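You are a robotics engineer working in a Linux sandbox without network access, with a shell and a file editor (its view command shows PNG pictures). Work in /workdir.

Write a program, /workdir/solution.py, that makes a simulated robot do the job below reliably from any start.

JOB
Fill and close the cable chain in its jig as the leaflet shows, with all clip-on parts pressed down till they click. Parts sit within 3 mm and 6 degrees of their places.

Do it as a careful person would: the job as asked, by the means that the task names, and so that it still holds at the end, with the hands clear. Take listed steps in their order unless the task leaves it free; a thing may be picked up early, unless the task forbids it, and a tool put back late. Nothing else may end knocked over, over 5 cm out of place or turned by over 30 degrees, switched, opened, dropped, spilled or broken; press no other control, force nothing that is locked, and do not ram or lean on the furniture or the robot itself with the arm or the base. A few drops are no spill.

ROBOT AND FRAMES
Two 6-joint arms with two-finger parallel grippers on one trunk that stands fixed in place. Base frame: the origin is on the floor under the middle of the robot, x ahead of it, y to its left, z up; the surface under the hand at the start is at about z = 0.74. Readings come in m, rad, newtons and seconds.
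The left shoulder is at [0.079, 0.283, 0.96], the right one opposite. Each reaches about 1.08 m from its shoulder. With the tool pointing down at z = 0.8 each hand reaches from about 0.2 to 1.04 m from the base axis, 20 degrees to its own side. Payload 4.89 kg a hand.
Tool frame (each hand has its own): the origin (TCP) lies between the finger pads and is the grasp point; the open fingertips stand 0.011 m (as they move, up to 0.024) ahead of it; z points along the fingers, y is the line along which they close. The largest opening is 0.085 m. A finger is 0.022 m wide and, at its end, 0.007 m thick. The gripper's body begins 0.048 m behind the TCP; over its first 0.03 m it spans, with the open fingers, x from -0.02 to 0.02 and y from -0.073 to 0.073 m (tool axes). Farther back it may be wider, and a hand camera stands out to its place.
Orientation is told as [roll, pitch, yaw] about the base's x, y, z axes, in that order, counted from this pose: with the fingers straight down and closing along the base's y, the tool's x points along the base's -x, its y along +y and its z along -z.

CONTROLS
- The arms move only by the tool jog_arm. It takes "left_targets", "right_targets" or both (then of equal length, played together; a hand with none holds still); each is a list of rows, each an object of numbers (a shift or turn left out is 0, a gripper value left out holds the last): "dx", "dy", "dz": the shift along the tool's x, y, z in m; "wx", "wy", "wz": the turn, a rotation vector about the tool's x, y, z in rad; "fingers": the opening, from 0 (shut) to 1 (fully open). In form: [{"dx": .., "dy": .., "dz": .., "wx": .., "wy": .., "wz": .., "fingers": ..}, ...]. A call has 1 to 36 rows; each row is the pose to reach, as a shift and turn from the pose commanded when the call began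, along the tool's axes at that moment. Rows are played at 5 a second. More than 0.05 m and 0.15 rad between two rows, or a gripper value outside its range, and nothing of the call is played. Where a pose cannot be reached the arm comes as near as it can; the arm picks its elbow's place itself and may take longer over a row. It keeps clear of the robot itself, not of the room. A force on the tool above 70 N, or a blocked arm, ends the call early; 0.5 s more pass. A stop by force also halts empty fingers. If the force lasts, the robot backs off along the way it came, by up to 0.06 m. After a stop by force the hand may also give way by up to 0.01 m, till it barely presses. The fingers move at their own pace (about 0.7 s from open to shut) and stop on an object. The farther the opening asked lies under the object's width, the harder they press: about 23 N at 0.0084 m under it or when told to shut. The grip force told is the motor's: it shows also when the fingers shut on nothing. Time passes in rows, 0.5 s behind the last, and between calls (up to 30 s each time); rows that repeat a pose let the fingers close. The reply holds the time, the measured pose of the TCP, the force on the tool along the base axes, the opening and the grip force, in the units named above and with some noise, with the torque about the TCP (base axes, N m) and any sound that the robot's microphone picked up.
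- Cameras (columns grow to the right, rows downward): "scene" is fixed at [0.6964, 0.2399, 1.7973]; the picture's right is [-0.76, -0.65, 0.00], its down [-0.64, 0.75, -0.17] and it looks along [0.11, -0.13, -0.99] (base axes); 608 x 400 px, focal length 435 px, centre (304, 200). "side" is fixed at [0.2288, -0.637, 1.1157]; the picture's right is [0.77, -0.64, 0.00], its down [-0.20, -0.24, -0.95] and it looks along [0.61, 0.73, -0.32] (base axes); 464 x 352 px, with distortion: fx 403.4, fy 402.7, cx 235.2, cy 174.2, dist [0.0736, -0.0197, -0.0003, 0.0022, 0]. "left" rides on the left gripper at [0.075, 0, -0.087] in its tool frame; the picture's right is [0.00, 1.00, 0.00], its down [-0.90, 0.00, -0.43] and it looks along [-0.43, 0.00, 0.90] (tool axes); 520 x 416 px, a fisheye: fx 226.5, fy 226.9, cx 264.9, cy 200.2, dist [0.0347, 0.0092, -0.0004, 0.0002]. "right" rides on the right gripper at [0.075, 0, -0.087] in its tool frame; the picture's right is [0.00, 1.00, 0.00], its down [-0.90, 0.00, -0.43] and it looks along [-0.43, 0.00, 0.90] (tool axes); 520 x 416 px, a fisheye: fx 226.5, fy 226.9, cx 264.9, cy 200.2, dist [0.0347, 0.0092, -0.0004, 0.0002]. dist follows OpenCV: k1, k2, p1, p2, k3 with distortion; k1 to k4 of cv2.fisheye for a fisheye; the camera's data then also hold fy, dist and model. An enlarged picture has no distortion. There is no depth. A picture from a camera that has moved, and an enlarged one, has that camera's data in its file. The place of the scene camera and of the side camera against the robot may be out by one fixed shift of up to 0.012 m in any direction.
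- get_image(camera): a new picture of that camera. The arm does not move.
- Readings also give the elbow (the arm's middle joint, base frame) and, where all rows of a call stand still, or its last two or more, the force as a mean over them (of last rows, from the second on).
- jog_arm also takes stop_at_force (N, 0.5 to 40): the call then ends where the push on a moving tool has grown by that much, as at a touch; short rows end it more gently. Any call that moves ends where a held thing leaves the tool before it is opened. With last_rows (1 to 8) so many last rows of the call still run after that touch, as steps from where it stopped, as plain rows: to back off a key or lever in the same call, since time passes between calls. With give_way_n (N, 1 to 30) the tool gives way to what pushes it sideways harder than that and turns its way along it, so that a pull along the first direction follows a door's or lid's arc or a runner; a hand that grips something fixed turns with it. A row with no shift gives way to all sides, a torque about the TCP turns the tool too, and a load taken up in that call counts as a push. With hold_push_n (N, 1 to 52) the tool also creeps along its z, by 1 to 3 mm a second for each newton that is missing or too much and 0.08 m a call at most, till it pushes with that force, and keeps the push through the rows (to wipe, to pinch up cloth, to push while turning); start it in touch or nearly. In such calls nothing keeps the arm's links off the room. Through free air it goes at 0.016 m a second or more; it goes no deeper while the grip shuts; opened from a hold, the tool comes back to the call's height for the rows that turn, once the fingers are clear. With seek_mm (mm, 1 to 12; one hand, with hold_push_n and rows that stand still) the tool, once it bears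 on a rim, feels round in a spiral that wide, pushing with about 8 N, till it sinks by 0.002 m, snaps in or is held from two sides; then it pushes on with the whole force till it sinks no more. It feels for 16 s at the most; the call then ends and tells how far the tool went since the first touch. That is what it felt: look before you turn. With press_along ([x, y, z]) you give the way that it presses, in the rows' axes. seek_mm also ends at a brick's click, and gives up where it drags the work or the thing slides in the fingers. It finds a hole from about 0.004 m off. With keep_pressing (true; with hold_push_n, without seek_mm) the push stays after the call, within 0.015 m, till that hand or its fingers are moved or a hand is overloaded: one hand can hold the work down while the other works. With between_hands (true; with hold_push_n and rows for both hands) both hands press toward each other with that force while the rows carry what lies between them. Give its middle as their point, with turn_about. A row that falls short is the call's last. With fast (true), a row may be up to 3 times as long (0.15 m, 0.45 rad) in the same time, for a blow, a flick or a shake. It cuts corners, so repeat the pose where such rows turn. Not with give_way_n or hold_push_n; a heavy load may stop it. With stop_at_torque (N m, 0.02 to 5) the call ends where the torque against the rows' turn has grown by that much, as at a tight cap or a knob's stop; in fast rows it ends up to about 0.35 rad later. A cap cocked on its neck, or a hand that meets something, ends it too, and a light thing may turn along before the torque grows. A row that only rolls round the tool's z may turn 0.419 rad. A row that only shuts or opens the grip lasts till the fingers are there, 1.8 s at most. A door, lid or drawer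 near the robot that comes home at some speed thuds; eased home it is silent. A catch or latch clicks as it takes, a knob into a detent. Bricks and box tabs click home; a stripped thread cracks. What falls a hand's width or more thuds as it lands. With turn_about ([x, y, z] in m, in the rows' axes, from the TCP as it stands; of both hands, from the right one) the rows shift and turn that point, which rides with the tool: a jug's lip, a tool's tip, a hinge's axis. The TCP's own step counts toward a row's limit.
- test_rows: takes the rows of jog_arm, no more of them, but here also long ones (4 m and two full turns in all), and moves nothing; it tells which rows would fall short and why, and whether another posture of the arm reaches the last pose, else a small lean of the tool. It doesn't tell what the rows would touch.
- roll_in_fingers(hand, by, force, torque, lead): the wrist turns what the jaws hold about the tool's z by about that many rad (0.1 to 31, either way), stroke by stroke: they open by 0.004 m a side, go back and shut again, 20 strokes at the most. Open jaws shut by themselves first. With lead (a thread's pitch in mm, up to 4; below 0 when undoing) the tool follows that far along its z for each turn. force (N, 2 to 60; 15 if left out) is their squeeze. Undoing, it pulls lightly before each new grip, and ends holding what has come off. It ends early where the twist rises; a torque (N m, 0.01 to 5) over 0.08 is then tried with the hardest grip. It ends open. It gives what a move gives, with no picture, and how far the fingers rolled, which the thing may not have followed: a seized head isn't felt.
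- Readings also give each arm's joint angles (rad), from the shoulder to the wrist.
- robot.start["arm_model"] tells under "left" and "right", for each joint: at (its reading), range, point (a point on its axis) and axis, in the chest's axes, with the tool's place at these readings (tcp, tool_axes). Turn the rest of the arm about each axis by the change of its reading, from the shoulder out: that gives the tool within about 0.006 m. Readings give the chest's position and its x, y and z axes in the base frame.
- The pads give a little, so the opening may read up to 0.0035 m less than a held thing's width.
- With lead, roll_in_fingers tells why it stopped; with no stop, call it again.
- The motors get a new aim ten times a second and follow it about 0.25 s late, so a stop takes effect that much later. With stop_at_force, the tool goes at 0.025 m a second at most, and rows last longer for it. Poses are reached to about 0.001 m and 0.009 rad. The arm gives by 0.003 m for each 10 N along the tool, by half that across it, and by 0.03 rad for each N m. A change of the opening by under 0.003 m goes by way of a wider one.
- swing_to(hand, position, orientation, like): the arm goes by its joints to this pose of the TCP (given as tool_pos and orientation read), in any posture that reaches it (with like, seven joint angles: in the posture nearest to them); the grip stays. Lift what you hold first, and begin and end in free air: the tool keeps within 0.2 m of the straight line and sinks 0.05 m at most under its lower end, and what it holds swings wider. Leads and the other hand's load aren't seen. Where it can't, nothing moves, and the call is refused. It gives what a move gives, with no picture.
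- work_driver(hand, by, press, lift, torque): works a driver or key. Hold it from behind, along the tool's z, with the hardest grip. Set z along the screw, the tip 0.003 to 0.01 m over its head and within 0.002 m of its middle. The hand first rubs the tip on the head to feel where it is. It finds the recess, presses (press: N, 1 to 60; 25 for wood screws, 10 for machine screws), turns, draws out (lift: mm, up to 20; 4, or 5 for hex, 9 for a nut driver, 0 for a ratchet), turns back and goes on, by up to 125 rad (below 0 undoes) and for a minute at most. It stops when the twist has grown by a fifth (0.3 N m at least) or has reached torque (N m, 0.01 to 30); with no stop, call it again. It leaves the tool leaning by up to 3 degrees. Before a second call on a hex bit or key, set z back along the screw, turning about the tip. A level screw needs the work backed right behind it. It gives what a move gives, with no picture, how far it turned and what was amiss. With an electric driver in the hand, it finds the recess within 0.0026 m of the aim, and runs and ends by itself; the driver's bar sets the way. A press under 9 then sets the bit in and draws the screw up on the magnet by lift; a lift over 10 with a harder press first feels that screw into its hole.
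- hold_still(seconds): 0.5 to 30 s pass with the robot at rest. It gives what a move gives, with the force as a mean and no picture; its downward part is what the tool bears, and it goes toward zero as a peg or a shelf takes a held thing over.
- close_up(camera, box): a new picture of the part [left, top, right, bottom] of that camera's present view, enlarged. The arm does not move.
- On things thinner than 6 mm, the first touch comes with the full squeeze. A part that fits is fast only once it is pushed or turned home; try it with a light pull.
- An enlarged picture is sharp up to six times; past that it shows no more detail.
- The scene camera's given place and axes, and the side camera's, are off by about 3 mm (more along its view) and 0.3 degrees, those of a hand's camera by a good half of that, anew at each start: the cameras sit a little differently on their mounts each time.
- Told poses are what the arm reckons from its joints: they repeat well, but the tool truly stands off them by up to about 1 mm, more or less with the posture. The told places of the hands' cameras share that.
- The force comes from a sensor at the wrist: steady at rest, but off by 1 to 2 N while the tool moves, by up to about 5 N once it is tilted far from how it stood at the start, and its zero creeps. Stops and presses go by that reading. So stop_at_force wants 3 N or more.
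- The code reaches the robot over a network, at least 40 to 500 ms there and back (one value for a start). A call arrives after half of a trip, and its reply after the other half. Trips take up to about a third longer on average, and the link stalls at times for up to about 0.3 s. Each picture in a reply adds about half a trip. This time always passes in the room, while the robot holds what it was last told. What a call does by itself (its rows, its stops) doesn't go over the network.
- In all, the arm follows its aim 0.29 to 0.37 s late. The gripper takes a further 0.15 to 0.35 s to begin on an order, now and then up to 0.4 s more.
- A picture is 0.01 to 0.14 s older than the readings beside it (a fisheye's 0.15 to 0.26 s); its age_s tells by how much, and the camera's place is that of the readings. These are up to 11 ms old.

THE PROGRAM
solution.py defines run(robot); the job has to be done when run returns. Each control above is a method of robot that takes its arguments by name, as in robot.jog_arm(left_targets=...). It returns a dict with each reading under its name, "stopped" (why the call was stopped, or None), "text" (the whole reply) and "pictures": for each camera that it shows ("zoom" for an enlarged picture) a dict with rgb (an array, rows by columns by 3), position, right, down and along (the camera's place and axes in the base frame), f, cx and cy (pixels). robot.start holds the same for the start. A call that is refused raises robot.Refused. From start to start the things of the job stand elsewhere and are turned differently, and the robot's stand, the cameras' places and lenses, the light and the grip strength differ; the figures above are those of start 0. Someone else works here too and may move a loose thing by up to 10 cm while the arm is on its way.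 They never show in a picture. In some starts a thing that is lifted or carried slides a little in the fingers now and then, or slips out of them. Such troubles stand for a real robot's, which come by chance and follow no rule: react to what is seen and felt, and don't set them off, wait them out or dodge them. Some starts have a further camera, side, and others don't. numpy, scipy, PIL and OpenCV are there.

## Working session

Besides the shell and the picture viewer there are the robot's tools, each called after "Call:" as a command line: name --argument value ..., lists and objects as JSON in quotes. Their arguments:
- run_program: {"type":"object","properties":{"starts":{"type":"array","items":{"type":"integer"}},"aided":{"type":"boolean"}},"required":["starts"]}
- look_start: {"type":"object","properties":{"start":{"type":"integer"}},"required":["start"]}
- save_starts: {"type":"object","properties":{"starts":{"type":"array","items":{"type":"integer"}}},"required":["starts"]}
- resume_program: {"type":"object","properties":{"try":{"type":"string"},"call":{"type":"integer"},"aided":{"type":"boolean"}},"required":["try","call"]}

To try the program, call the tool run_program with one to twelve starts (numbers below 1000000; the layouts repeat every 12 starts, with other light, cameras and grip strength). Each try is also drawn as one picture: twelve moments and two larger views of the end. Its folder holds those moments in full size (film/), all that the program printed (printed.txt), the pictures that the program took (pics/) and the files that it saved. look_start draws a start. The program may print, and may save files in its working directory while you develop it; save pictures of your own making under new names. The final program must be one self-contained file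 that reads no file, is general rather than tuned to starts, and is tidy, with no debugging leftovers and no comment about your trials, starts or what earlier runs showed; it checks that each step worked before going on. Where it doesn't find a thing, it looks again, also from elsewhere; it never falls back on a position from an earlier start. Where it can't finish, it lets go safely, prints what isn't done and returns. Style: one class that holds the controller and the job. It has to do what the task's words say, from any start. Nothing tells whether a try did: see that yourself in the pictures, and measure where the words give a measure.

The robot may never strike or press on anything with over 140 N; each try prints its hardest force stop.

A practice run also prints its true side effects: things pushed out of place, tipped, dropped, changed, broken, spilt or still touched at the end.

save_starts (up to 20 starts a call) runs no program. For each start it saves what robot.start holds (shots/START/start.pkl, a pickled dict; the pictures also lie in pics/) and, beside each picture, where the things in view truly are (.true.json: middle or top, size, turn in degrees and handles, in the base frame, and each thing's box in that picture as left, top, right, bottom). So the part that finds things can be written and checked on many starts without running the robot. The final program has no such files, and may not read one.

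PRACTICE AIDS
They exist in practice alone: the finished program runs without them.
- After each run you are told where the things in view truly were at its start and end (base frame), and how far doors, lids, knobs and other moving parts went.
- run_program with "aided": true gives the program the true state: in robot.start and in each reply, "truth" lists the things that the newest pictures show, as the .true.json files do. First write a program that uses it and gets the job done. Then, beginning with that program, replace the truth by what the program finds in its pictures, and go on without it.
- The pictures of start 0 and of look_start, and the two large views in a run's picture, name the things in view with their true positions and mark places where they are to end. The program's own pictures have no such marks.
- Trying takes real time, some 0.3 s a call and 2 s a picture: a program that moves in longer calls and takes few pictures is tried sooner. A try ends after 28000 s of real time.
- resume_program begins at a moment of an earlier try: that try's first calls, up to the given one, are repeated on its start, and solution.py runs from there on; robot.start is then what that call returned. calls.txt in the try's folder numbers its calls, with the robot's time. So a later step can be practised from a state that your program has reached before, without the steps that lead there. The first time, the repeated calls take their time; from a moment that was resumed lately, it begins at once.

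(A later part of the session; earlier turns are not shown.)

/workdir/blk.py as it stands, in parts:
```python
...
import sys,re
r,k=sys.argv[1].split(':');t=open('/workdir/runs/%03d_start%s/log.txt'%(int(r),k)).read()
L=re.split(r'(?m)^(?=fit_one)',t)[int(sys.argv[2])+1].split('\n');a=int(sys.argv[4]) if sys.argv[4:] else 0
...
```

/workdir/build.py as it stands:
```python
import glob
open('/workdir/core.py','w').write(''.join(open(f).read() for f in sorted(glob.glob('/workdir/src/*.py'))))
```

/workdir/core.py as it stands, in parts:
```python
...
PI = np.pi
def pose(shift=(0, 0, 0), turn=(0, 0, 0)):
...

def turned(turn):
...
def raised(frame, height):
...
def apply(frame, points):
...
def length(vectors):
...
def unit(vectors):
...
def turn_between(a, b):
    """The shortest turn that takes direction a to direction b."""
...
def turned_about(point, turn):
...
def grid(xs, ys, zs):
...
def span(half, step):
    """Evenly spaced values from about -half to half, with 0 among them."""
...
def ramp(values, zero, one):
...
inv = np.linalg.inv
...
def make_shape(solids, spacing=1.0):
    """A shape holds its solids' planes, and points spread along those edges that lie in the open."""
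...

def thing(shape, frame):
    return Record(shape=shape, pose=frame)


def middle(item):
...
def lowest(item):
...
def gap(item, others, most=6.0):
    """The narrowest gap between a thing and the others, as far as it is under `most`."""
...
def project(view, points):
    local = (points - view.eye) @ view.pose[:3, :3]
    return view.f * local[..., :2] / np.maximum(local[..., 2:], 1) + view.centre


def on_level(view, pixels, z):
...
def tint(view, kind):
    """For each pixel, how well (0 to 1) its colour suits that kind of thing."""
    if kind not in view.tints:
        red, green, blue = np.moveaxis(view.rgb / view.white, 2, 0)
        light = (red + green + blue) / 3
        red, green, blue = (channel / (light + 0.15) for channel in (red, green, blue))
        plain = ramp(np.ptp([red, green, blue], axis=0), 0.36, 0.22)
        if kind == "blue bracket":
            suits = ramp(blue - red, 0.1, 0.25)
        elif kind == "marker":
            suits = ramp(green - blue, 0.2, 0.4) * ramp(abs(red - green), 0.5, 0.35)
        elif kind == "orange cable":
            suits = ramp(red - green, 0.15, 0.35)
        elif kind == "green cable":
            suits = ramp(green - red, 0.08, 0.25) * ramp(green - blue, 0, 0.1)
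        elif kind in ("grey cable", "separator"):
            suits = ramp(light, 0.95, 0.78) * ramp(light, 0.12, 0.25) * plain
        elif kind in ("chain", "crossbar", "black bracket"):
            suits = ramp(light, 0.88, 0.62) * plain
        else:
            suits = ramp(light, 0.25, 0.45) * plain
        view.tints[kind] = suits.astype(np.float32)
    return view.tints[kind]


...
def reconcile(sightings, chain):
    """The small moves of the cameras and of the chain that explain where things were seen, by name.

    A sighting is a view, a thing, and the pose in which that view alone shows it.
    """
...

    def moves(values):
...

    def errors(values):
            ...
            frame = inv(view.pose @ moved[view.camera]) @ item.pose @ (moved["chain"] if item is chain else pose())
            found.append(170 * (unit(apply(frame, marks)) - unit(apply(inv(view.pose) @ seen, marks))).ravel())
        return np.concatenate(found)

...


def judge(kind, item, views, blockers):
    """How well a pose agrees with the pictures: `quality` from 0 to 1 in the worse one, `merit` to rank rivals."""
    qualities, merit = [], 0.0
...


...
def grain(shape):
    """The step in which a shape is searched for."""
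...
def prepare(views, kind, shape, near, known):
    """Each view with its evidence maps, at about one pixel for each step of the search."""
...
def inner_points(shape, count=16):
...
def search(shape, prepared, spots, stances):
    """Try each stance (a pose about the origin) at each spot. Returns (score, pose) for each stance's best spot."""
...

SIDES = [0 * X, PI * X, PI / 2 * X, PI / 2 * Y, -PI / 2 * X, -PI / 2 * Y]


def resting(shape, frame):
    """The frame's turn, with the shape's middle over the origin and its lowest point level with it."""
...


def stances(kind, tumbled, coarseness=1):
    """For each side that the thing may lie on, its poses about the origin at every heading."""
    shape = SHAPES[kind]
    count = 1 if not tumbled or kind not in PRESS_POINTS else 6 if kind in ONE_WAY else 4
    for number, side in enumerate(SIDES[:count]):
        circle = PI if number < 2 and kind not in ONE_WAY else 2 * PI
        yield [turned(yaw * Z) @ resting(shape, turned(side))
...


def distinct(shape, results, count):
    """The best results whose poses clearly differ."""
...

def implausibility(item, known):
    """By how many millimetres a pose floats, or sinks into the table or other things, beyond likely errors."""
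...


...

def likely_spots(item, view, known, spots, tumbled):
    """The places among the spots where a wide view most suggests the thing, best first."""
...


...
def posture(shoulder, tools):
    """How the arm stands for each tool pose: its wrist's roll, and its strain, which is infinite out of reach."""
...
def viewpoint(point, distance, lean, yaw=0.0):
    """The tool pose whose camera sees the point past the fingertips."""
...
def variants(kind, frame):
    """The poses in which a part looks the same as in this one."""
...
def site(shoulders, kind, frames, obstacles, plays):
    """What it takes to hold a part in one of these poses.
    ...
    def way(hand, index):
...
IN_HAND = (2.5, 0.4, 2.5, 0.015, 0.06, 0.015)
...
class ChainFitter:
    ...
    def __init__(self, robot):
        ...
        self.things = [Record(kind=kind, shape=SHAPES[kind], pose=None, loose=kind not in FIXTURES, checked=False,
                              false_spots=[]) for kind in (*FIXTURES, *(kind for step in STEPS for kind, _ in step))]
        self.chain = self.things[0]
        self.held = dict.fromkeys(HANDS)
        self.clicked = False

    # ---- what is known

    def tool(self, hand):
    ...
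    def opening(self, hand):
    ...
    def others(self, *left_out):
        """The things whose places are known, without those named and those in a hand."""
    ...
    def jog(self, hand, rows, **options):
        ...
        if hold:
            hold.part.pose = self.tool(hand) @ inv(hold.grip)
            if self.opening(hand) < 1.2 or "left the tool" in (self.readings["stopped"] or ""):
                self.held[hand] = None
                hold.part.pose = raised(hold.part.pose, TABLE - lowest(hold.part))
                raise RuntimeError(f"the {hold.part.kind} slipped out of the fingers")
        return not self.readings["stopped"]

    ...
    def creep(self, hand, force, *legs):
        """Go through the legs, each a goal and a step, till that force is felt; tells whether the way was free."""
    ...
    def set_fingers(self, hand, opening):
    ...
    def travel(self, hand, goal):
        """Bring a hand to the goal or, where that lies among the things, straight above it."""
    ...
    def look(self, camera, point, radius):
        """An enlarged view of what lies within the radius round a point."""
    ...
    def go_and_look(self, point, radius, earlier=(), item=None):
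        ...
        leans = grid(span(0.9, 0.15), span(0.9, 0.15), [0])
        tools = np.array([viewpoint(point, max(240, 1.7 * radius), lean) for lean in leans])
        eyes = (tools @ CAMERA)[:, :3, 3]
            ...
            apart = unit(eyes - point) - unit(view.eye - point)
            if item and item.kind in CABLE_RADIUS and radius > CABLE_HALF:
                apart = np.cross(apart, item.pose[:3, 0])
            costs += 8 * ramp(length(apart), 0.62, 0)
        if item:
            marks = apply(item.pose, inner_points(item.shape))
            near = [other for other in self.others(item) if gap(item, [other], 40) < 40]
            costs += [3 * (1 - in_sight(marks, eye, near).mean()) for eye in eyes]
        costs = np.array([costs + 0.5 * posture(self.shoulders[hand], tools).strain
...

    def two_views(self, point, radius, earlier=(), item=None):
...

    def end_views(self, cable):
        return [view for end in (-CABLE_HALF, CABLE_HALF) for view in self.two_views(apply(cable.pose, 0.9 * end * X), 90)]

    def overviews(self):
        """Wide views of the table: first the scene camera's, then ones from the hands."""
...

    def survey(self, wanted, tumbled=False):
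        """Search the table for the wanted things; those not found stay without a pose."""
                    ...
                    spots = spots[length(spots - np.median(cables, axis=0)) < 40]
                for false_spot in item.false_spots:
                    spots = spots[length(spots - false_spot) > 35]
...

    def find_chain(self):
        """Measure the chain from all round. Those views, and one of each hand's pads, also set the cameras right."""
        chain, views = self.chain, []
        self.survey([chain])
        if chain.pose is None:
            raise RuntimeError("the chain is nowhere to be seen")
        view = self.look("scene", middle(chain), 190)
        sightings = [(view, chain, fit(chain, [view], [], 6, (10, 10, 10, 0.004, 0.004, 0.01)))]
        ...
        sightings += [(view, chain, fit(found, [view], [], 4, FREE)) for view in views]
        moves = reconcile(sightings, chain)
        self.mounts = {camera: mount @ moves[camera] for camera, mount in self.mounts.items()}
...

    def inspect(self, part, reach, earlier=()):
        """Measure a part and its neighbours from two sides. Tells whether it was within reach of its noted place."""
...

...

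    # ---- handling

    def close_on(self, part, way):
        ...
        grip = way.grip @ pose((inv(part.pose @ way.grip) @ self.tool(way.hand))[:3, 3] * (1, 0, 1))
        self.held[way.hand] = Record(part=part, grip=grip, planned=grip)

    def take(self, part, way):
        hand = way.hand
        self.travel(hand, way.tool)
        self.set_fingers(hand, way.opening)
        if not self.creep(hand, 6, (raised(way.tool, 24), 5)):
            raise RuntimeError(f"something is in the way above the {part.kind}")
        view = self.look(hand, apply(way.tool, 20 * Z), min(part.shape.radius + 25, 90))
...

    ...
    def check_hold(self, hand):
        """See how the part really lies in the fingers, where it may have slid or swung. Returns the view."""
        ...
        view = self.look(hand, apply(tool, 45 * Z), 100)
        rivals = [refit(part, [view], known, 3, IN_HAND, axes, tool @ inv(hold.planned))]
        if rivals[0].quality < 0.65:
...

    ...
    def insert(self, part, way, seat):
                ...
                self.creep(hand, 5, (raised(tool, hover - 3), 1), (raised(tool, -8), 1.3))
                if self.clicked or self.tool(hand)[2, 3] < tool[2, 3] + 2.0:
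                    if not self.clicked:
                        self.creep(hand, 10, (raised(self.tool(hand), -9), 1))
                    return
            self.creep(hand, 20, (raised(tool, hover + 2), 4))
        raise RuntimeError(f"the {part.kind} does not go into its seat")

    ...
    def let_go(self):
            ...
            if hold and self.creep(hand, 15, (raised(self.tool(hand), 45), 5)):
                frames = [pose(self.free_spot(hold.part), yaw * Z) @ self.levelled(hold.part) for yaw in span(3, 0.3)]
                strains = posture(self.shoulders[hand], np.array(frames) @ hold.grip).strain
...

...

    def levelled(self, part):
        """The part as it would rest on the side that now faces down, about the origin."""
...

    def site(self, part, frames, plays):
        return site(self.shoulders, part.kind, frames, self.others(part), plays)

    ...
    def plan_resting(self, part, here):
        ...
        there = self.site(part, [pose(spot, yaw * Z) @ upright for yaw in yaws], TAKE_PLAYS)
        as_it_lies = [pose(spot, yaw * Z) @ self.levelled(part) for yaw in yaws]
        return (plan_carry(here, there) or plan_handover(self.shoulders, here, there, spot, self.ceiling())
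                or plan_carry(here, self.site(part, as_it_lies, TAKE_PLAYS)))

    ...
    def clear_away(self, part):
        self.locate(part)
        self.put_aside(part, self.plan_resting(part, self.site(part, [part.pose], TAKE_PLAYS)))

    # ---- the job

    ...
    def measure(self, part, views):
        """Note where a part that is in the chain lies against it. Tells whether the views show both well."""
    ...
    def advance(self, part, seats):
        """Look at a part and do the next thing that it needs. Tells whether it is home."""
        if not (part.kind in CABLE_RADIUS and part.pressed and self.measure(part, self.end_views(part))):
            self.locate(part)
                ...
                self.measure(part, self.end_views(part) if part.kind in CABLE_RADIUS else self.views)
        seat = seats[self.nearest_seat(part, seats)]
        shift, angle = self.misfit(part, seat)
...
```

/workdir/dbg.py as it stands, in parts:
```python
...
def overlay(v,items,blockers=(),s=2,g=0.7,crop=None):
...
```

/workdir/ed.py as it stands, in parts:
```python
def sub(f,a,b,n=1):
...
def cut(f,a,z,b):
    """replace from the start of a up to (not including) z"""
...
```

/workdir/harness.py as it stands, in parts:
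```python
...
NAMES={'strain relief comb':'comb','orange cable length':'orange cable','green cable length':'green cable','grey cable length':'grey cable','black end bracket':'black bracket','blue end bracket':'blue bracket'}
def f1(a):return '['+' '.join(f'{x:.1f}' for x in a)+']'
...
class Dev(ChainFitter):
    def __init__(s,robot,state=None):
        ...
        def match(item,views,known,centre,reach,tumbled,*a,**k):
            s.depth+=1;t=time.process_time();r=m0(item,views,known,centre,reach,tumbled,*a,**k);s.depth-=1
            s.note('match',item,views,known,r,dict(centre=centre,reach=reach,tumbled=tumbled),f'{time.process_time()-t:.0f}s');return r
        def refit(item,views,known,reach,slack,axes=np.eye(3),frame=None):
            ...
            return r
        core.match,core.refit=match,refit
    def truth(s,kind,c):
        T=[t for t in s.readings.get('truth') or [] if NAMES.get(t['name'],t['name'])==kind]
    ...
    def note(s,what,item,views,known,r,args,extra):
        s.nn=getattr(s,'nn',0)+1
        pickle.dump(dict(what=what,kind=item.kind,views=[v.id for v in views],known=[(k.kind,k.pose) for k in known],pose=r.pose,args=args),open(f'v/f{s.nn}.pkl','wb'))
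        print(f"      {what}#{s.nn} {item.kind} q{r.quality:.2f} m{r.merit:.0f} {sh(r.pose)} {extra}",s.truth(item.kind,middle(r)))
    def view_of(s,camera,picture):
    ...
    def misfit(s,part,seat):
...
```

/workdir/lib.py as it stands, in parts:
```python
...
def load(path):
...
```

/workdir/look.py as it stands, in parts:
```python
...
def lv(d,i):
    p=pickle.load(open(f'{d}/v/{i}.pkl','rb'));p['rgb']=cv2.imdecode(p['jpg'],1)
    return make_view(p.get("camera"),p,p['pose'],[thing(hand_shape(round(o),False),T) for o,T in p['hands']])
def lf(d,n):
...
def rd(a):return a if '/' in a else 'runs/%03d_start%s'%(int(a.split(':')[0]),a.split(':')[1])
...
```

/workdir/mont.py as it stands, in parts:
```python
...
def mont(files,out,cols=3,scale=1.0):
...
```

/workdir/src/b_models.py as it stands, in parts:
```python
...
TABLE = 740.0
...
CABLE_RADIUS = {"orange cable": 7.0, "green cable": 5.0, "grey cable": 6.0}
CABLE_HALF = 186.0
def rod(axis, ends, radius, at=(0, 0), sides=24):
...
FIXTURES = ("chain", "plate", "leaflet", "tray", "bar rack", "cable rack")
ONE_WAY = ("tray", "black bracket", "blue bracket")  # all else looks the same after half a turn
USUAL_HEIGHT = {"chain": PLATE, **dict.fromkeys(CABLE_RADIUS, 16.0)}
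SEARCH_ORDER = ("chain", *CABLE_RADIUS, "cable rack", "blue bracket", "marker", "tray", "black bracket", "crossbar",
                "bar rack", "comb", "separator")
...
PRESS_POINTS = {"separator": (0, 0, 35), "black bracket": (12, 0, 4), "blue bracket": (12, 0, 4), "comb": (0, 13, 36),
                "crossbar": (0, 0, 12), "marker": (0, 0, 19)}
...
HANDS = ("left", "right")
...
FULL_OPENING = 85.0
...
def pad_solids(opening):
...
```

View /workdir/pics/a.png

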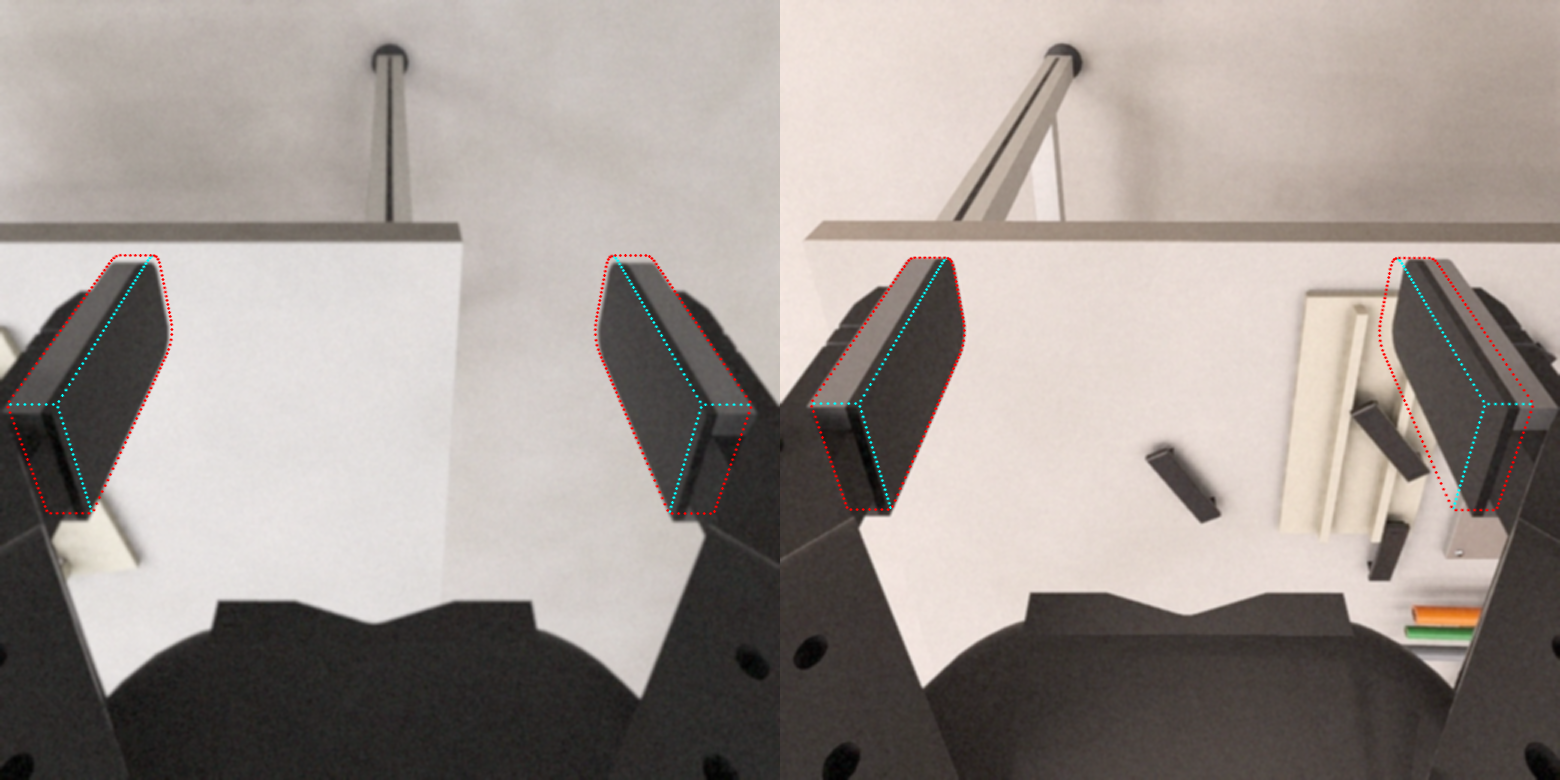

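```bash
cd /workdir && cat > t.py <<'EOF'
from ed import *
# --- shapes for cable ends
sub('a','''def thing(shape''','''def some_edges(shape, keep):
    """The same shape with only some of its edge points."""
    chosen = {name: getattr(shape, name)[keep] for name in ("points", "tangents", "outer", "sharp")}
    return Record(**{**vars(shape), **chosen, "normals": shape.normals[:, keep]})


def thing(shape''')
cut('c','SIDES = [','def resting','''def sides(kind):
    """The turns that lay a thing on each of its sides, the usual one first."""
    turns = [0 * X, PI * X, (1.65 if kind == "separator" else PI / 2) * X, PI / 2 * Y, -PI / 2 * X, -PI / 2 * Y]
    return turns[:1 if kind not in PRESS_POINTS else 6 if kind in ONE_WAY else 4]


def levelled(kind, item):
    """A thing's pose, turned about its middle onto the nearest of its sides."""
    ups = np.array([item.pose[:3, :3] @ (turned(side)[2, :3] * (way, way, 1)) for side in sides(kind) for way in (1, -1)])
    if kind in CABLE_RADIUS:
        ups = unit(Z - item.pose[2, 0] * item.pose[:3, :1].T)
    return turned_about(middle(item), turn_between(ups[ups[:, 2].argmax()], Z)) @ item.pose


''')
cut('c','''    count = 1 if not tumbled''','''        circle =''','''    for number, side in enumerate(sides(kind)[:None if tumbled else 1]):
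''')
cut('c','def implausibility','def likely_spots','''def best_of(rivals):
    return max(rivals, key=lambda rival: rival.merit)


def explore(item, prepared, shifts, turns):
    """The pose that the evidence suggests most among those shifts of a thing, each with those turns."""
    pivot = middle(item)
    return search(item.shape, prepared, pivot + shifts, [turned(turn) @ pose(-pivot) @ item.pose for turn in turns])[0][1]


def support(item, known):
    """By how much a thing floats; below zero it sinks into the table or other things."""
    return min(lowest(item) - TABLE, gap(item, known, 10))


def settled(item, known):
    """A thing's pose, with a small error of height taken out so that it rests on what lies below."""
    heights = span(2.5, 0.25)
    free = [support(thing(item.shape, raised(item.pose, height)), known) > -0.1 for height in heights]
    return raised(item.pose, heights[np.argmax(free)]) if free[-1] and not free[0] else item.pose


FLAT = (8, 8, 0.02, 0.0001, 0.0001, 0.1)
LEVEL = (4, 4, 4, 0.0001, 0.0001, 0.1)
FREE = (4, 4, 4, 0.08, 0.08, 0.1)


def match(item, views, known, centre, reach, tumbled):
    """The pose within reach of the centre that agrees best with the views. Two views also tell height and lean."""
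    shape, step = item.shape, grain(item.shape)
    in_depth = len(views) > 1 and item.kind not in FIXTURES
    spots = grid(centre[0] + span(reach, step), centre[1] + span(reach, step),
                 TABLE + np.arange(0, 56, 2.0) if in_depth else [TABLE + USUAL_HEIGHT.get(item.kind, 0)])
    twins = [middle(other) for other in known if other.kind == item.kind]
    prepared = prepare(views, item.kind, shape, centre, known)

    def rival(frame, slack=FREE):
        found = refit(item, views, known, 3 * step, slack if in_depth else FLAT, frame=frame)
        doubt = max(0.0, abs(support(found, known)) - 1.5) if in_depth else 0
        doubt += 10 * any(length(middle(found) - twin) < 5 for twin in twins)
        found.merit, found.quality = found.merit - 0.4 * shape.radius * doubt, found.quality - 0.05 * doubt
        return found

    rough = [result for side in stances(item.kind, tumbled)
             for result in distinct(shape, search(shape, prepared, spots, side), 3)]
    rough.sort(key=lambda result: -result[0])
    frames = [frame for score, frame in rough[:10] if score > 0.7 * rough[0][0]]
    rivals = [rival(frame) for frame in frames + [item.pose] * (item.pose is not None)]
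    if in_depth and best_of(rivals).quality < 0.8:
        leans = min(0.14, 8 / shape.radius) * grid(span(4, 1), span(4, 1), [0])
        shifts = grid(span(6 * step, step), span(6 * step, step), span(9, 1.5))
        rivals += [rival(explore(thing(shape, frame), prepared, shifts, leans)) for frame in frames]
    best = best_of(rivals)
    if in_depth:
        level = rival(levelled(item.kind, best), LEVEL)
        best = level if level.merit > 0.93 * best.merit else best
        best.pose = settled(best, known)
    return best


def match_cable(item, views, known):
    """Find a cable near its noted pose by its ends, from two views of each."""
    stub = make_shape([rod(0, (-25, 25), CABLE_RADIUS[item.kind])], 2.0)
    stub, marks = some_edges(stub, stub.points[:, 0] > -24.9), []
    for turn, pair in ((PI, views[:2]), (0, views[2:])):
        end = thing(stub, item.pose @ turned(turn * Z) @ pose((CABLE_HALF - 25) * X))
        shifts = grid(span(30, 1), span(30, 1), TABLE + np.arange(4, 66, 1.5) - middle(end)[2])
        prepared = prepare(pair, item.kind, stub, middle(end), known)
        marks.append(explore(end, prepared, shifts, np.outer(span(0.15, 0.05), Z))[:3, 3])
    between = pose(np.mean(marks, axis=0), turn_between(X, unit(marks[1] - marks[0])))
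    along = best_of(refit(item, views, known, 3, FREE, frame=frame) for frame in (between, item.pose))
    caps = some_edges(item.shape, abs(item.shape.points[:, 0]) > CABLE_HALF - 0.1)
    ends = best_of(judge(item.kind, thing(caps, along.pose @ pose(x * X)), views, known) for x in span(40, 1))
    found = refit(item, views, known, 1.5, FREE, frame=ends.pose)
    found.quality *= judge(item.kind, thing(caps, found.pose), views, known).quality > 0.3
    return found


''')
sub('c','''    """How well a pose agrees with the pictures: `quality`''','''    """How well a pose agrees with the pictures: `quality`''')
# --- job
sub('f','''                              false_spots=[])''','''                              trail=[])''')
sub('f','''            hold.part.pose = self.tool(hand) @ inv(hold.grip)
''','''            part, before = hold.part, middle(hold.part)
            part.pose = self.tool(hand) @ inv(hold.grip)
''')
cut('f','''                hold.part.pose = raised(hold.part.pose, TABLE''','''        return not self.readings''','''                part.trail = list(np.linspace(middle(part), before, int(length(middle(part) - before) / 120 + 1.6)))
                part.pose = None
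                raise RuntimeError(f"the {part.kind} slipped out of the fingers")
''')
sub('f','''        tools = np.array([viewpoint(point, max(240, 1.7 * radius), lean) for lean in leans])''','''        tools = np.array([viewpoint(point, max(240, 1.7 * radius), lean) for lean in leans if length(lean) < 0.95])''')
sub('f','''            if item and item.kind in CABLE_RADIUS and radius > CABLE_HALF:
                apart = np.cross(apart, item.pose[:3, 0])
''','''            if item and item.kind in CABLE_RADIUS:
                apart = apart @ item.pose[:3, :3] * (0.8, 1.6, 1.6)
''')
sub('f','''            marks = apply(item.pose, inner_points(item.shape))
            near = [other for other in self.others(item) if gap(item, [other], 40) < 40]
''','''            marks = apply(item.pose, inner_points(item.shape, 40))
            marks = marks[length(marks - point) < radius]
            near = [other for other in self.others(item) if gap(item, [other], 60) < 60]
''')
cut('f','''    def end_views(''','''    def overviews''','')
sub('f','''    def survey(self, wanted, tumbled=False):''','''    def survey(self, wanted, tumbled=False, false_spots=()):''')
sub('f','in item.false_spots:','in false_spots:')
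cut('f','''        view = self.look("scene", middle(chain), 190)''','''        moves = reconcile''','''        views, sightings = [self.look("scene", middle(chain), 190)], []
        for hand in HANDS:
            self.set_fingers(hand, FULL_OPENING)
            pads = Record(kind="pads", shape=make_shape(pad_solids(self.opening(hand))), pose=self.tool(hand))
            view = self.look(hand, pads.pose[:3, 3], 61)
            view.hands = []
            starts = [pose(shift) @ pads.pose for shift in grid(*[(-3.6, -1.2, 1.2, 3.6)] * 3)]
            sightings.append((view, pads, best_of(refit(pads, [view], [], 2, ALIGNED, frame=start) for start in starts)))
            for lean, yaw in ((-0.35 * Y, -1.4), ((0.5, -0.3, 0), -0.4), ((-0.5, -0.3, 0), 0.4), (-0.35 * Y, 1.4)):
                tool = viewpoint(middle(chain), 270, lean, yaw)
                if np.isfinite(posture(self.shoulders[hand], tool).strain):
                    self.travel(hand, tool)
                    views.append(self.look(hand, middle(chain), 175))
        for view in views:
            rough = match(chain, [view], [], middle(chain), 24, False).pose
            rough = max(variants("chain", rough), key=lambda frame: frame[:3, 0] @ chain.pose[:3, 0])
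            seen = refit(chain, [view], [], 6, ALIGNED, frame=rough)
            sightings.append((view, chain, refit(chain, [view], [], 2, FREE, frame=seen.pose)))
        sightings = [sighting for sighting in sightings if sighting[2].quality > 0.55]
        if len(sightings) < 5:
            raise RuntimeError("the chain does not look as the leaflet shows it")
''')
sub('f','''        chain, views = self.chain, []
''','''        chain = self.chain
''')
sub('c','inv(view.pose) @ seen, marks','inv(view.pose) @ seen.pose, marks')
sub('c','and the pose in which that view alone shows it.','and that thing as this view alone shows it.')
sub('c','("chain", "crossbar", "black bracket"):','("chain", "crossbar", "black bracket", "pads"):')
sub('c','ramp(light, 0.12, 0.25) * plain','ramp(light, 0.1, 0.2) * plain')
sub('f','LOCAL = ','ALIGNED = (8, 8, 8, 0.003, 0.003, 0.005)\nLOCAL = ')
cut('f','''    def inspect(''','''    # ---- handling''','''    def inspect(self, part, earlier=()):
        """Measure a part near its noted place, and its neighbours, from two sides. Returns what was found."""
        centre = middle(part)
        if part.kind in CABLE_RADIUS:
            self.views = [view for end in (-0.9, 0.9)
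                          for view in self.two_views(apply(part.pose, end * CABLE_HALF * X), 100, (), part)]
            return match_cable(part, self.views, self.others(part))
        views = self.views = self.two_views(centre, 100, earlier, part)
        for other in self.others(part):
            in_view = length(middle(other) - centre) < 85 or other.shape.radius > 100
            if not other.checked and other.kind in SEARCH_ORDER[1:] and in_view and gap(part, [other], 55) < 55:
                if other.loose and other.shape.radius < 100:
                    found = match(other, views, self.others(other, part), middle(other), 10, False)
                else:
                    found = refit(other, views, self.others(other), 5, FLAT)
                if found.quality > 0.55:
                    other.pose, other.checked = found.pose, other.loose
        return match(part, views, self.others(part), centre, 20, True)

    def guesses(self, part):
        """Poses in which a lost part may lie: along the way that it went, then all over the table."""
        for spot in part.trail if part.kind not in CABLE_RADIUS else ():
            part.pose, spot = None, np.r_[spot[:2], TABLE + 15]
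            views = self.views = self.two_views(spot, part.shape.radius + 105)
            found = match(part, views, self.others(), spot, 105, True)
            if found.quality > 0.45:
                yield found.pose
        false_spots = []
        for _ in range(3):
            part.pose = None
            self.survey([part], True, false_spots)
            if part.pose is None:
                return
            false_spots.append(middle(part))
            yield part.pose

    def locate(self, part):
        """Find a part exactly, also if it is no longer where it was."""
        best = Record(quality=0.0)
        if part.pose is not None:
            part.trail = part.trail or [middle(part)]
            best = self.inspect(part)
        if best.quality < 0.6:
            for number, guess in enumerate(self.guesses(part)):
                part.pose = guess
                best = max(best, self.inspect(part, self.views), key=lambda found: found.quality)
                if best.quality > 0.66 - 0.04 * number:
                    break
        part.checked = best.quality > 0.5
        part.pose = best.pose if part.checked else None
        if not part.checked:
            raise RuntimeError(f"the {part.kind} is nowhere to be seen")

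''')
sub('f','''        self.clicked = False

    # ---- what''','''        self.clicked = False
        self.views = []

    # ---- what''')
sub('f','''        self.held[way.hand] = Record(part=part, grip=grip, planned=grip)
''','''        self.held[way.hand], part.trail = Record(part=part, grip=grip, planned=grip, quality=0.45), []
''')
cut('f','''        rivals = [refit(part, [view], known, 3, IN_HAND''','''        return view

    def hand_over''','''        seen = refit(part, [view], known, 3, IN_HAND, axes, tool @ inv(hold.planned))
        if seen.quality < 0.65:
            frame = explore(seen, prepare([view], part.kind, part.shape, middle(seen), known),
                            grid(span(14, 0.7), [0], span(14, 0.7)) @ axes.T, np.outer(span(0.5, 0.05), axes[:, 1]))
            slid = refit(part, [view], known, 3, IN_HAND, axes, frame)
            if slid.quality > max(0.55, seen.quality + 0.1):
                seen, hold.planned = slid, inv(slid.pose) @ tool
        if seen.quality > min(hold.quality, 0.6):
            part.pose, hold.grip, hold.quality = seen.pose, inv(seen.pose) @ tool, seen.quality
''')
sub('f','''        self.travel(hand, way.tool)
        self.creep(hand, 5, (raised(goal, hover + 2) @ hold.grip, 5))
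''','''        self.travel(hand, way.tool)
        self.check_hold(hand)
        self.creep(hand, 5, (raised(goal, hover + 2) @ hold.grip, 5))
''')
sub('f','''                if self.clicked or self.tool(hand)[2, 3] < tool[2, 3] + 2.0:
                    if not self.clicked:
                        self.creep(hand, 10, (raised(self.tool(hand), -9), 1))
                    return
''','''                if not self.clicked and self.tool(hand)[2, 3] < tool[2, 3] + 3.5:
                    self.creep(hand, 12, (raised(self.tool(hand), -12), 1))
                if self.clicked or self.tool(hand)[2, 3] < tool[2, 3] + 2.0:
                    return
''')
cut('f','''    def levelled(self''','''    def site(self''','''    def as_it_lies(self, part):
        """The part as it would rest on the side that now faces down, about the origin."""
        return resting(part.shape, levelled(part.kind, part))

''')
sub('f','self.levelled(hold.part)','self.as_it_lies(hold.part)')
sub('f','as_it_lies = [pose(spot, yaw * Z) @ self.levelled(part)','unturned = [pose(spot, yaw * Z) @ self.as_it_lies(part)')
sub('f','self.site(part, as_it_lies,','self.site(part, unturned,')
cut('f','''        if not (part.kind in CABLE_RADIUS and part.pressed''','''        seat = seats[self.nearest''','''        self.locate(part)
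        if min(length(self.misfit(part, seat)[0][1:]) for seat in seats) < 10:
            self.measure(part, self.views)
''')
sub('harness.py','''        core.match,core.refit=match,refit
''','''        c0=core.match_cable
        def match_cable(item,views,known):
            s.depth+=1;t=time.process_time();r=c0(item,views,known);s.depth-=1
            s.note('match',item,views,known,r,dict(frame=item.pose),f'{time.process_time()-t:.0f}s');return r
        core.match,core.refit,core.match_cable=match,refit,match_cable
''')
sub('harness.py','dict(centre=centre,reach=reach,tumbled=tumbled)','dict(centre=centre,reach=reach,tumbled=tumbled,frame=item.pose)')
sub('harness.py','pose=r.pose,args=args)','pose=r.pose,args=args,quality=r.quality,truth=[t for t in s.readings.get("truth") or [] if NAMES.get(t["name"],t["name"])==item.kind])')
EOF
python t.py; python build.py; cat > t.py <<'EOF'
from look import *
import re
for k in(3,1,2,9):
    d=rd(f'13:{k}')
    for i in sorted(int(os.path.basename(p)[:-4]) for p in glob.glob(d+'/v/[0-9]*.pkl')):
        if i>23:break
        v=lv(d,i)
        if v.camera=='scene' or v.f<380:continue
        p=pickle.load(open(f'{d}/v/{i}.pkl','rb'));o,T=p['hands'][HANDS.index(v.camera)];v.hands=[]
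        pads=Record(kind='pads',shape=make_shape(pad_solids(o)),pose=T);t=time.time()
        R=[refit(pads,[v],[],2,ALIGNED,frame=pose(s)@T) for s in grid(*[(-3.6,-1.2,1.2,3.6)]*3)];r=best_of(R)
        print(k,v.camera,f'q{r.quality:.2f}',f1((middle(r)-middle(pads))@v.pose[:3,:3]),sum(length(middle(x)-middle(r))<.3 for x in R),round(time.time()-t,1))
for k in(8,2,5,9):
    d=rd(f'13:{k}')
    for n,rest in re.findall(r'refit#(\d+) \w+ cable(.*)',open(d+'/log.txt').read()):
        f=lf(d,n)
        if len(f.views)==4:
            t=time.time();p=f.item.pose;f.item.pose=pose((6,-15,3))@p@turned(.04*Z);r=match_cable(f.item,f.views,f.known)
            caps=some_edges(r.shape,abs(r.shape.points[:,0])>185.9)
            print(k,n,f.kind,f'q{r.quality:.2f}',f1(middle(r)-p[:3,3]),rest[rest.find('ERR'):][:22],[round(judge(f.kind,thing(caps,r.pose@pose(x*X)),f.views,f.known).quality.item(),2) for x in(0,-8,5,15)],round(time.time()-t,1))
EOF
python t.py
```

```text
3 left q0.89 [-1.6 0.7 -3.0] 8 0.5
3 right q0.91 [1.4 0.3 -2.7] 8 0.5
1 left q0.83 [-0.1 -1.1 -1.3] 15 0.5
1 right q0.81 [2.5 -0.8 0.9] 9 0.5
2 left q0.83 [-0.8 -1.5 -1.3] 16 0.5
2 right q0.78 [-0.4 -0.9 4.0] 12 0.5
9 left q0.82 [-0.6 0.6 3.8] 8 0.5
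9 right q0.82 [0.1 -1.1 0.8] 8 0.5
8 150 orange cable q0.91 [-0.0 9.8 -0.1] ERR [-0.1 -10.4 0.3] y [0.92, 0.01, 0.13, 0.0] 1.0
8 159 green cable q0.92 [0.0 0.0 -0.0] ERR [-0.2 -0.5 -1.2] y [0.87, 0.0, 0.0, 0.0] 1.1
8 168 grey cable q0.00 [-12.6 -0.6 -8.6] ERR [0.1 -0.8 0.6] yaw [0.22, 0.01, 0.0, 0.01] 1.0
2 114 orange cable q0.91 [-0.0 0.0 0.0] ERR [-0.8 -0.5 0.1] ya [0.88, 0.0, 0.11, 0.0] 1.1
2 123 green cable q0.89 [0.3 0.2 -1.5] ERR [-0.5 -0.4 -0.9] y [0.7, 0.0, 0.03, 0.17] 1.1
2 130 grey cable q0.87 [-0.0 0.0 0.0] ERR [-0.2 -0.7 -0.3] y [0.78, 0.0, 0.01, 0.04] 1.1
5 109 orange cable q0.89 [0.0 -0.0 -0.0] ERR [-0.0 -0.3 -1.0] y [0.85, 0.0, 0.12, 0.01] 1.0
5 116 green cable q0.89 [-0.0 -0.0 0.0] ERR [0.5 0.6 -1.0] yaw [0.89, 0.0, 0.0, 0.09] 1.1
5 134 grey cable q0.77 [0.0 0.8 -1.2] ERR [0.0 0.2 -0.8] yaw [0.7, 0.0, 0.01, 0.1] 1.1
9 134 orange cable q0.00 [0.1 -1.0 -1.0] ERR [0.8 -1.0 -0.2] ya [0.14, 0.08, 0.18, 0.03] 1.0
9 144 green cable q0.00 [-2.2 -26.6 8.5] ERR [1.3 -1.7 -2.9] ya [0.0, 0.06, 0.09, 0.01] 1.0
9 154 grey cable q0.00 [0.3 -2.4 6.5] ERR [0.7 -0.2 0.8] yaw [0.08, 0.09, 0.03, 0.04] 1.0
```

```bash
cd /workdir && cat > t.py <<'EOF'
from look import *
ims=[]
for k,n in((8,168),(9,134),(9,144)):
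    f=lf(rd(f'13:{k}'),n);p=f.item.pose;f.item.pose=pose((6,-15,3))@p@turned(.04*Z);r=match_cable(f.item,f.views,f.known)
    ims+=[cv2.resize(overlay(v,[r],f.known,2),(380,380),interpolation=cv2.INTER_AREA) for v in f.views]
mont(ims,'pics/a.png',4,1)
EOF
python t.py
```

```text
(no output)
```

View /workdir/pics/a.png

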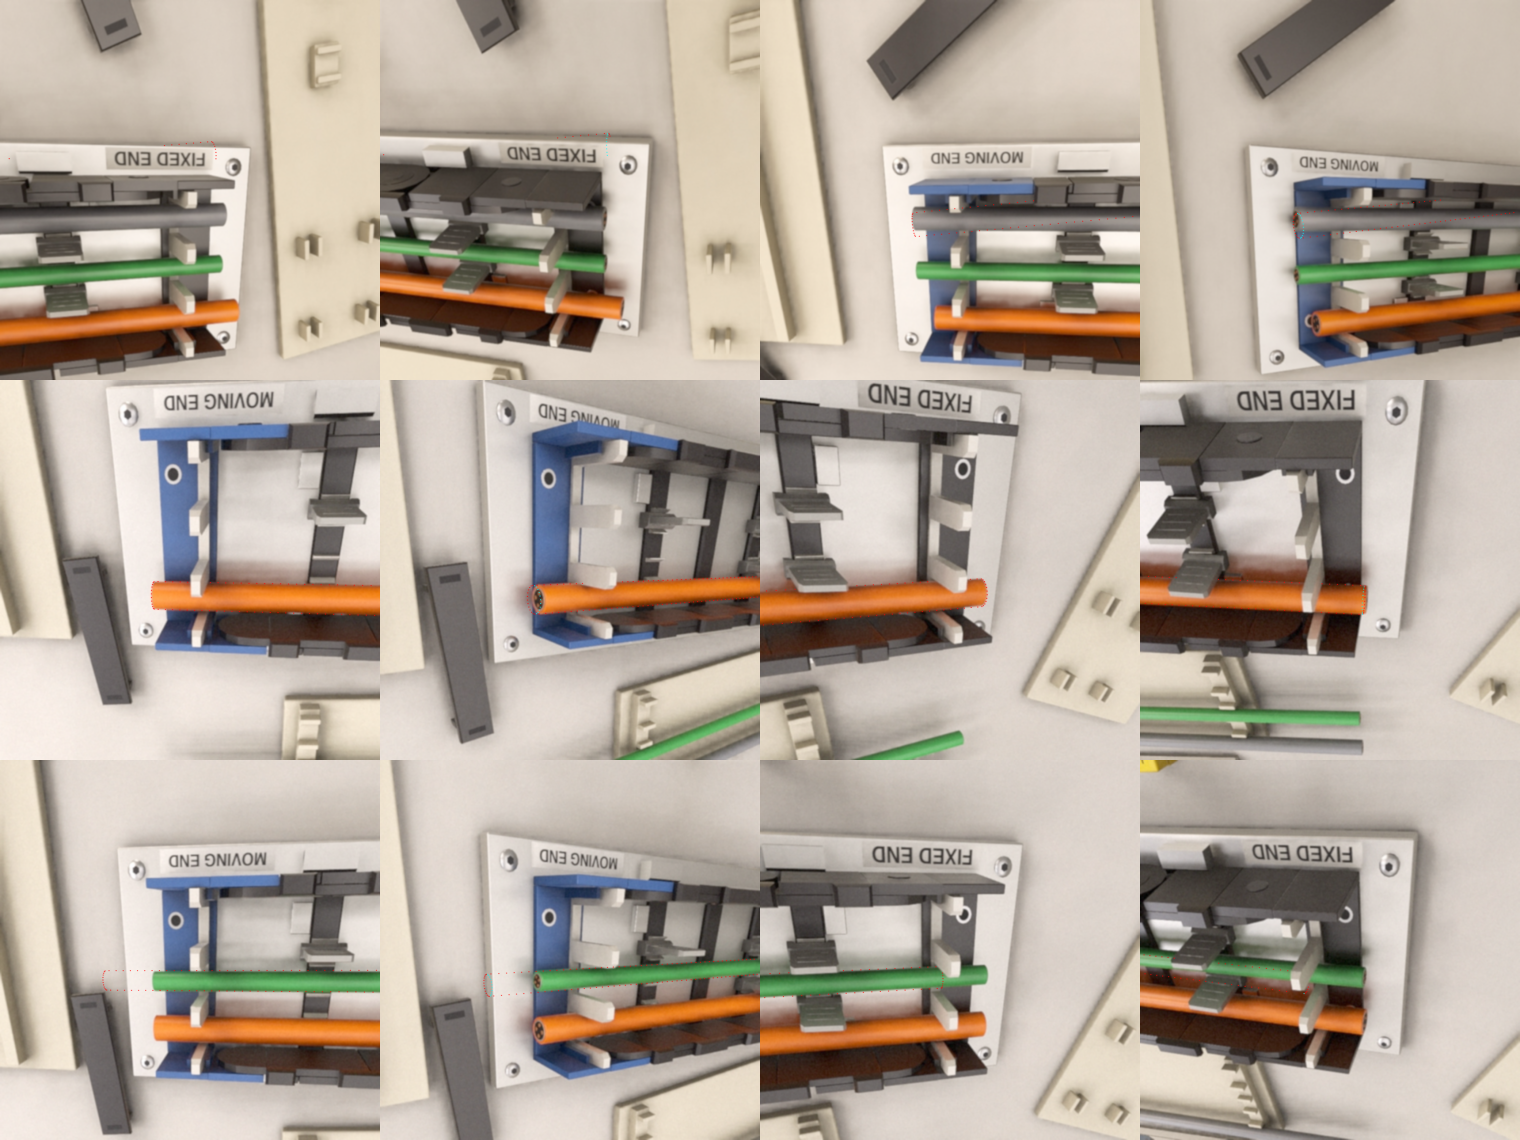

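```bash
cd /workdir && cat > t.py <<'EOF'
from look import *
for k,ns in((9,(134,144,154)),(8,(150,)),(2,(123,))):
  for n in ns:
    f=lf(rd(f'13:{k}'),n);ch=f.known[0]
    sol=[apply(inv(ch.pose)@t.pose,s) for t in f.known if t.kind in('chain','plate') or 'bracket' in t.kind for s in t.shape.solids]
    it=Record(kind='tray',shape=make_shape(sol,1.5),pose=ch.pose);prev=None
    for j,v in enumerate(f.views):
        r=refit(it,[v],[t for t in f.known if 'cable' in t.kind]+[f.item],5,(8,8,.5,.002,.002,.01))
        p=apply(f.item.pose,(-167 if j<2 else 167)*X)
        print(k,n,j,v.camera,f'q{r.quality:.2f}',f1(apply(r.pose@inv(it.pose),p)-p),'eye',f1(v.eye-p))
EOF
python t.py; sed -n 60,64p runs/013_start9/calls.txt; sed -n 60,64p runs/013_start8/calls.txt; cat runs/013_start9/pics/$(ls runs/013_start9/pics | grep json | sed -n 40p)
```

```text
9 134 0 right q0.79 [0.1 -0.4 0.3] eye [-70.7 34.0 228.2]
9 134 1 right q0.66 [0.6 -0.7 -0.6] eye [-32.9 -135.7 197.0]
9 134 2 right q0.87 [-1.8 -0.2 0.3] eye [-67.0 -103.4 206.1]
9 134 3 right q0.60 [-2.1 0.7 1.2] eye [-133.5 34.6 196.3]
9 144 0 right q0.72 [0.6 -0.0 0.4] eye [-35.3 36.4 238.3]
9 144 1 right q0.64 [0.0 -1.0 -0.3] eye [-34.5 -135.0 199.7]
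9 144 2 right q0.70 [-0.9 0.3 1.4] eye [-71.3 -69.2 224.6]
9 144 3 right q0.46 [-2.1 0.6 0.5] eye [-133.5 67.9 191.5]
9 154 0 right q0.64 [0.2 -0.1 0.6] eye [-34.2 36.8 233.9]
9 154 1 right q0.63 [-0.2 -0.9 -0.7] eye [2.1 -105.3 214.2]
9 154 2 right q0.56 [-1.9 0.3 0.8] eye [-69.1 -34.2 229.4]
9 154 3 right q0.27 [-1.4 -1.1 0.1] eye [2.4 -164.3 177.7]
8 150 0 right q0.81 [-1.2 0.1 0.5] eye [-68.3 -67.9 217.6]
8 150 1 right q0.56 [-1.4 0.8 0.7] eye [-131.3 67.7 187.7]
8 150 2 right q0.74 [0.5 0.1 0.5] eye [-38.8 -0.2 235.7]
8 150 3 right q0.65 [0.9 -0.3 0.3] eye [-67.7 -131.6 188.5]
2 123 0 left q0.65 [0.1 -0.1 0.3] eye [-67.9 70.2 218.0]
2 123 1 left q0.49 [-0.6 -0.7 0.4] eye [-130.2 -66.1 186.8]
2 123 2 left q0.84 [0.3 -0.9 0.3] eye [-35.4 -34.5 235.2]
2 123 3 left q0.72 [0.2 0.0 0.7] eye [-33.0 136.1 196.3]
60 111.1 s jog_arm
61 112.9 s jog_arm
62 113.0 s close_up
63 116.3 s jog_arm
64 117.9 s jog_arm
60 88.2 s close_up
61 91.3 s jog_arm
62 91.5 s close_up
63 94.7 s jog_arm
64 95.0 s close_up
{"position": [0.8132, 0.0351, 0.993], "right": [0.0257, 0.9893, -0.1437], "down": [0.7985, 0.0662, 0.5983], "along": [0.6014, -0.1302, -0.7883], "f": 528.6, "cx": 264.5, "cy": 488.2, "age_s": 0.16}
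```

```bash
cd /workdir && cat > t.py <<'EOF'
from look import *
import re
for k in(8,2,5,9,3,6):
    d=rd(f'13:{k}')
    for n,rest in re.findall(r'refit#(\d+) \w+ cable(.*)',open(d+'/log.txt').read()):
        f=lf(d,n)
        if len(f.views)==4:
          p=f.item.pose;item=f.item;item.pose=pose((6,-15,3))@p@turned(.04*Z);out=[]
          for H in(25,10):
            stub=make_shape([rod(0,(-H,H),CABLE_RADIUS[item.kind])],1.5);stub=some_edges(stub,stub.points[:,0]>-H+.1)
            for turn,pair in((PI,f.views[:2]),(0,f.views[2:])):
                end=thing(stub,item.pose@turned(turn*Z)@pose((CABLE_HALF-H)*X))
                shifts=grid(span(30,1),span(30,1),TABLE+np.arange(4,66,1.5)-middle(end)[2])
                m=explore(end,prepare(pair,item.kind,stub,middle(end),f.known),shifts,np.outer(span(.15,.05),Z))[:3,3]
                out.append(str(apply(inv(p@turned(turn*Z)@pose((CABLE_HALF-H)*X)),m).round().astype(int)))
            out.append('|')
          print(k,n,f.kind[:6],*out)
EOF
python t.py
```

```text
8 150 orange [-33   7  10] [-11  -1   1] | [10  0  0] [-10   0   0] |
8 159 green  [-34   0   0] [-1  0  1] | [-39   0  -3] [0 0 0] |
8 168 grey c [ -7  28 -13] [-1 -1  0] | [-12  28  -8] [ 0 -1  0] |
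2 114 orange [ -9  -1 -18] [0 0 1] | [ 0  0 -3] [-1 -1  3] |
2 123 green  [0 0 1] [-2  0 -6] | [0 0 0] [-2  1  5] |
2 130 grey c [-14   0  17] [-2  0  6] | [-1  0  2] [-36   0  -4] |
5 109 orange [-1  0 -7] [0 0 0] | [ 0 -1 -1] [-1 -1  3] |
5 116 green  [ 0 -1  0] [-2  0  4] | [ 0 -1  2] [-1  0  1] |
5 134 grey c [-2  0 -6] [ -7  -2 -16] | [-39   0  -6] [-1  0  1] |
9 134 orange [ 0 -1  2] [-37   1   1] | [ 1  0 -1] [ 0  0 -1] |
9 144 green  [-1  0  3] [-35  -1  -2] | [-1  0  3] [-45  -2  -4] |
9 154 grey c [ 0  0 -2] [-42  -1  18] | [ 0  0 -2] [-44 -15  -6] |
3 342 orange [-36   0   0] [ 1  2 -8] | [-35   0  -1] [ 0  1 -3] |
3 345 orange [-34  -1  -8] [0 0 2] | [-44   1  -3] [-1  0  6] |
3 348 orange [ 0 -1  2] [-35   0  -2] | [ 0  1 -3] [-35  -2  -5] |
3 368 green  [-29   2   3] [-1 -1  2] | [0 0 0] [0 0 0] |
3 388 grey c [10 -1  2] [-40   0  18] | [11 -1  2] [-44 -11  10] |
3 391 grey c [-7 -1  3] [-19   0   8] | [-6  0  2] [-27 -11   6] |
3 393 grey c [-15   0  -1] [-12 -13   2] | [-16  -2  20] [-15   0  30] |
3 399 grey c [-1  0  1] [-39   2  11] | [ 0  1 -8] [-35  -6 -19] |
3 405 grey c [-2  0 -2] [-43  -1  15] | [ 0  1 -1] [-43 -12   6] |
3 408 grey c [-15   0   5] [-38  -2   9] | [ 0  0 -2] [-36  -9 -21] |
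6 289 orange [-1 -2  8] [-38   2 -10] | [ 0  0 -1] [ 0  0 -1] |
6 298 green  [-2 -1 10] [-35  -1  -1] | [0 0 1] [-41   0   0] |
```

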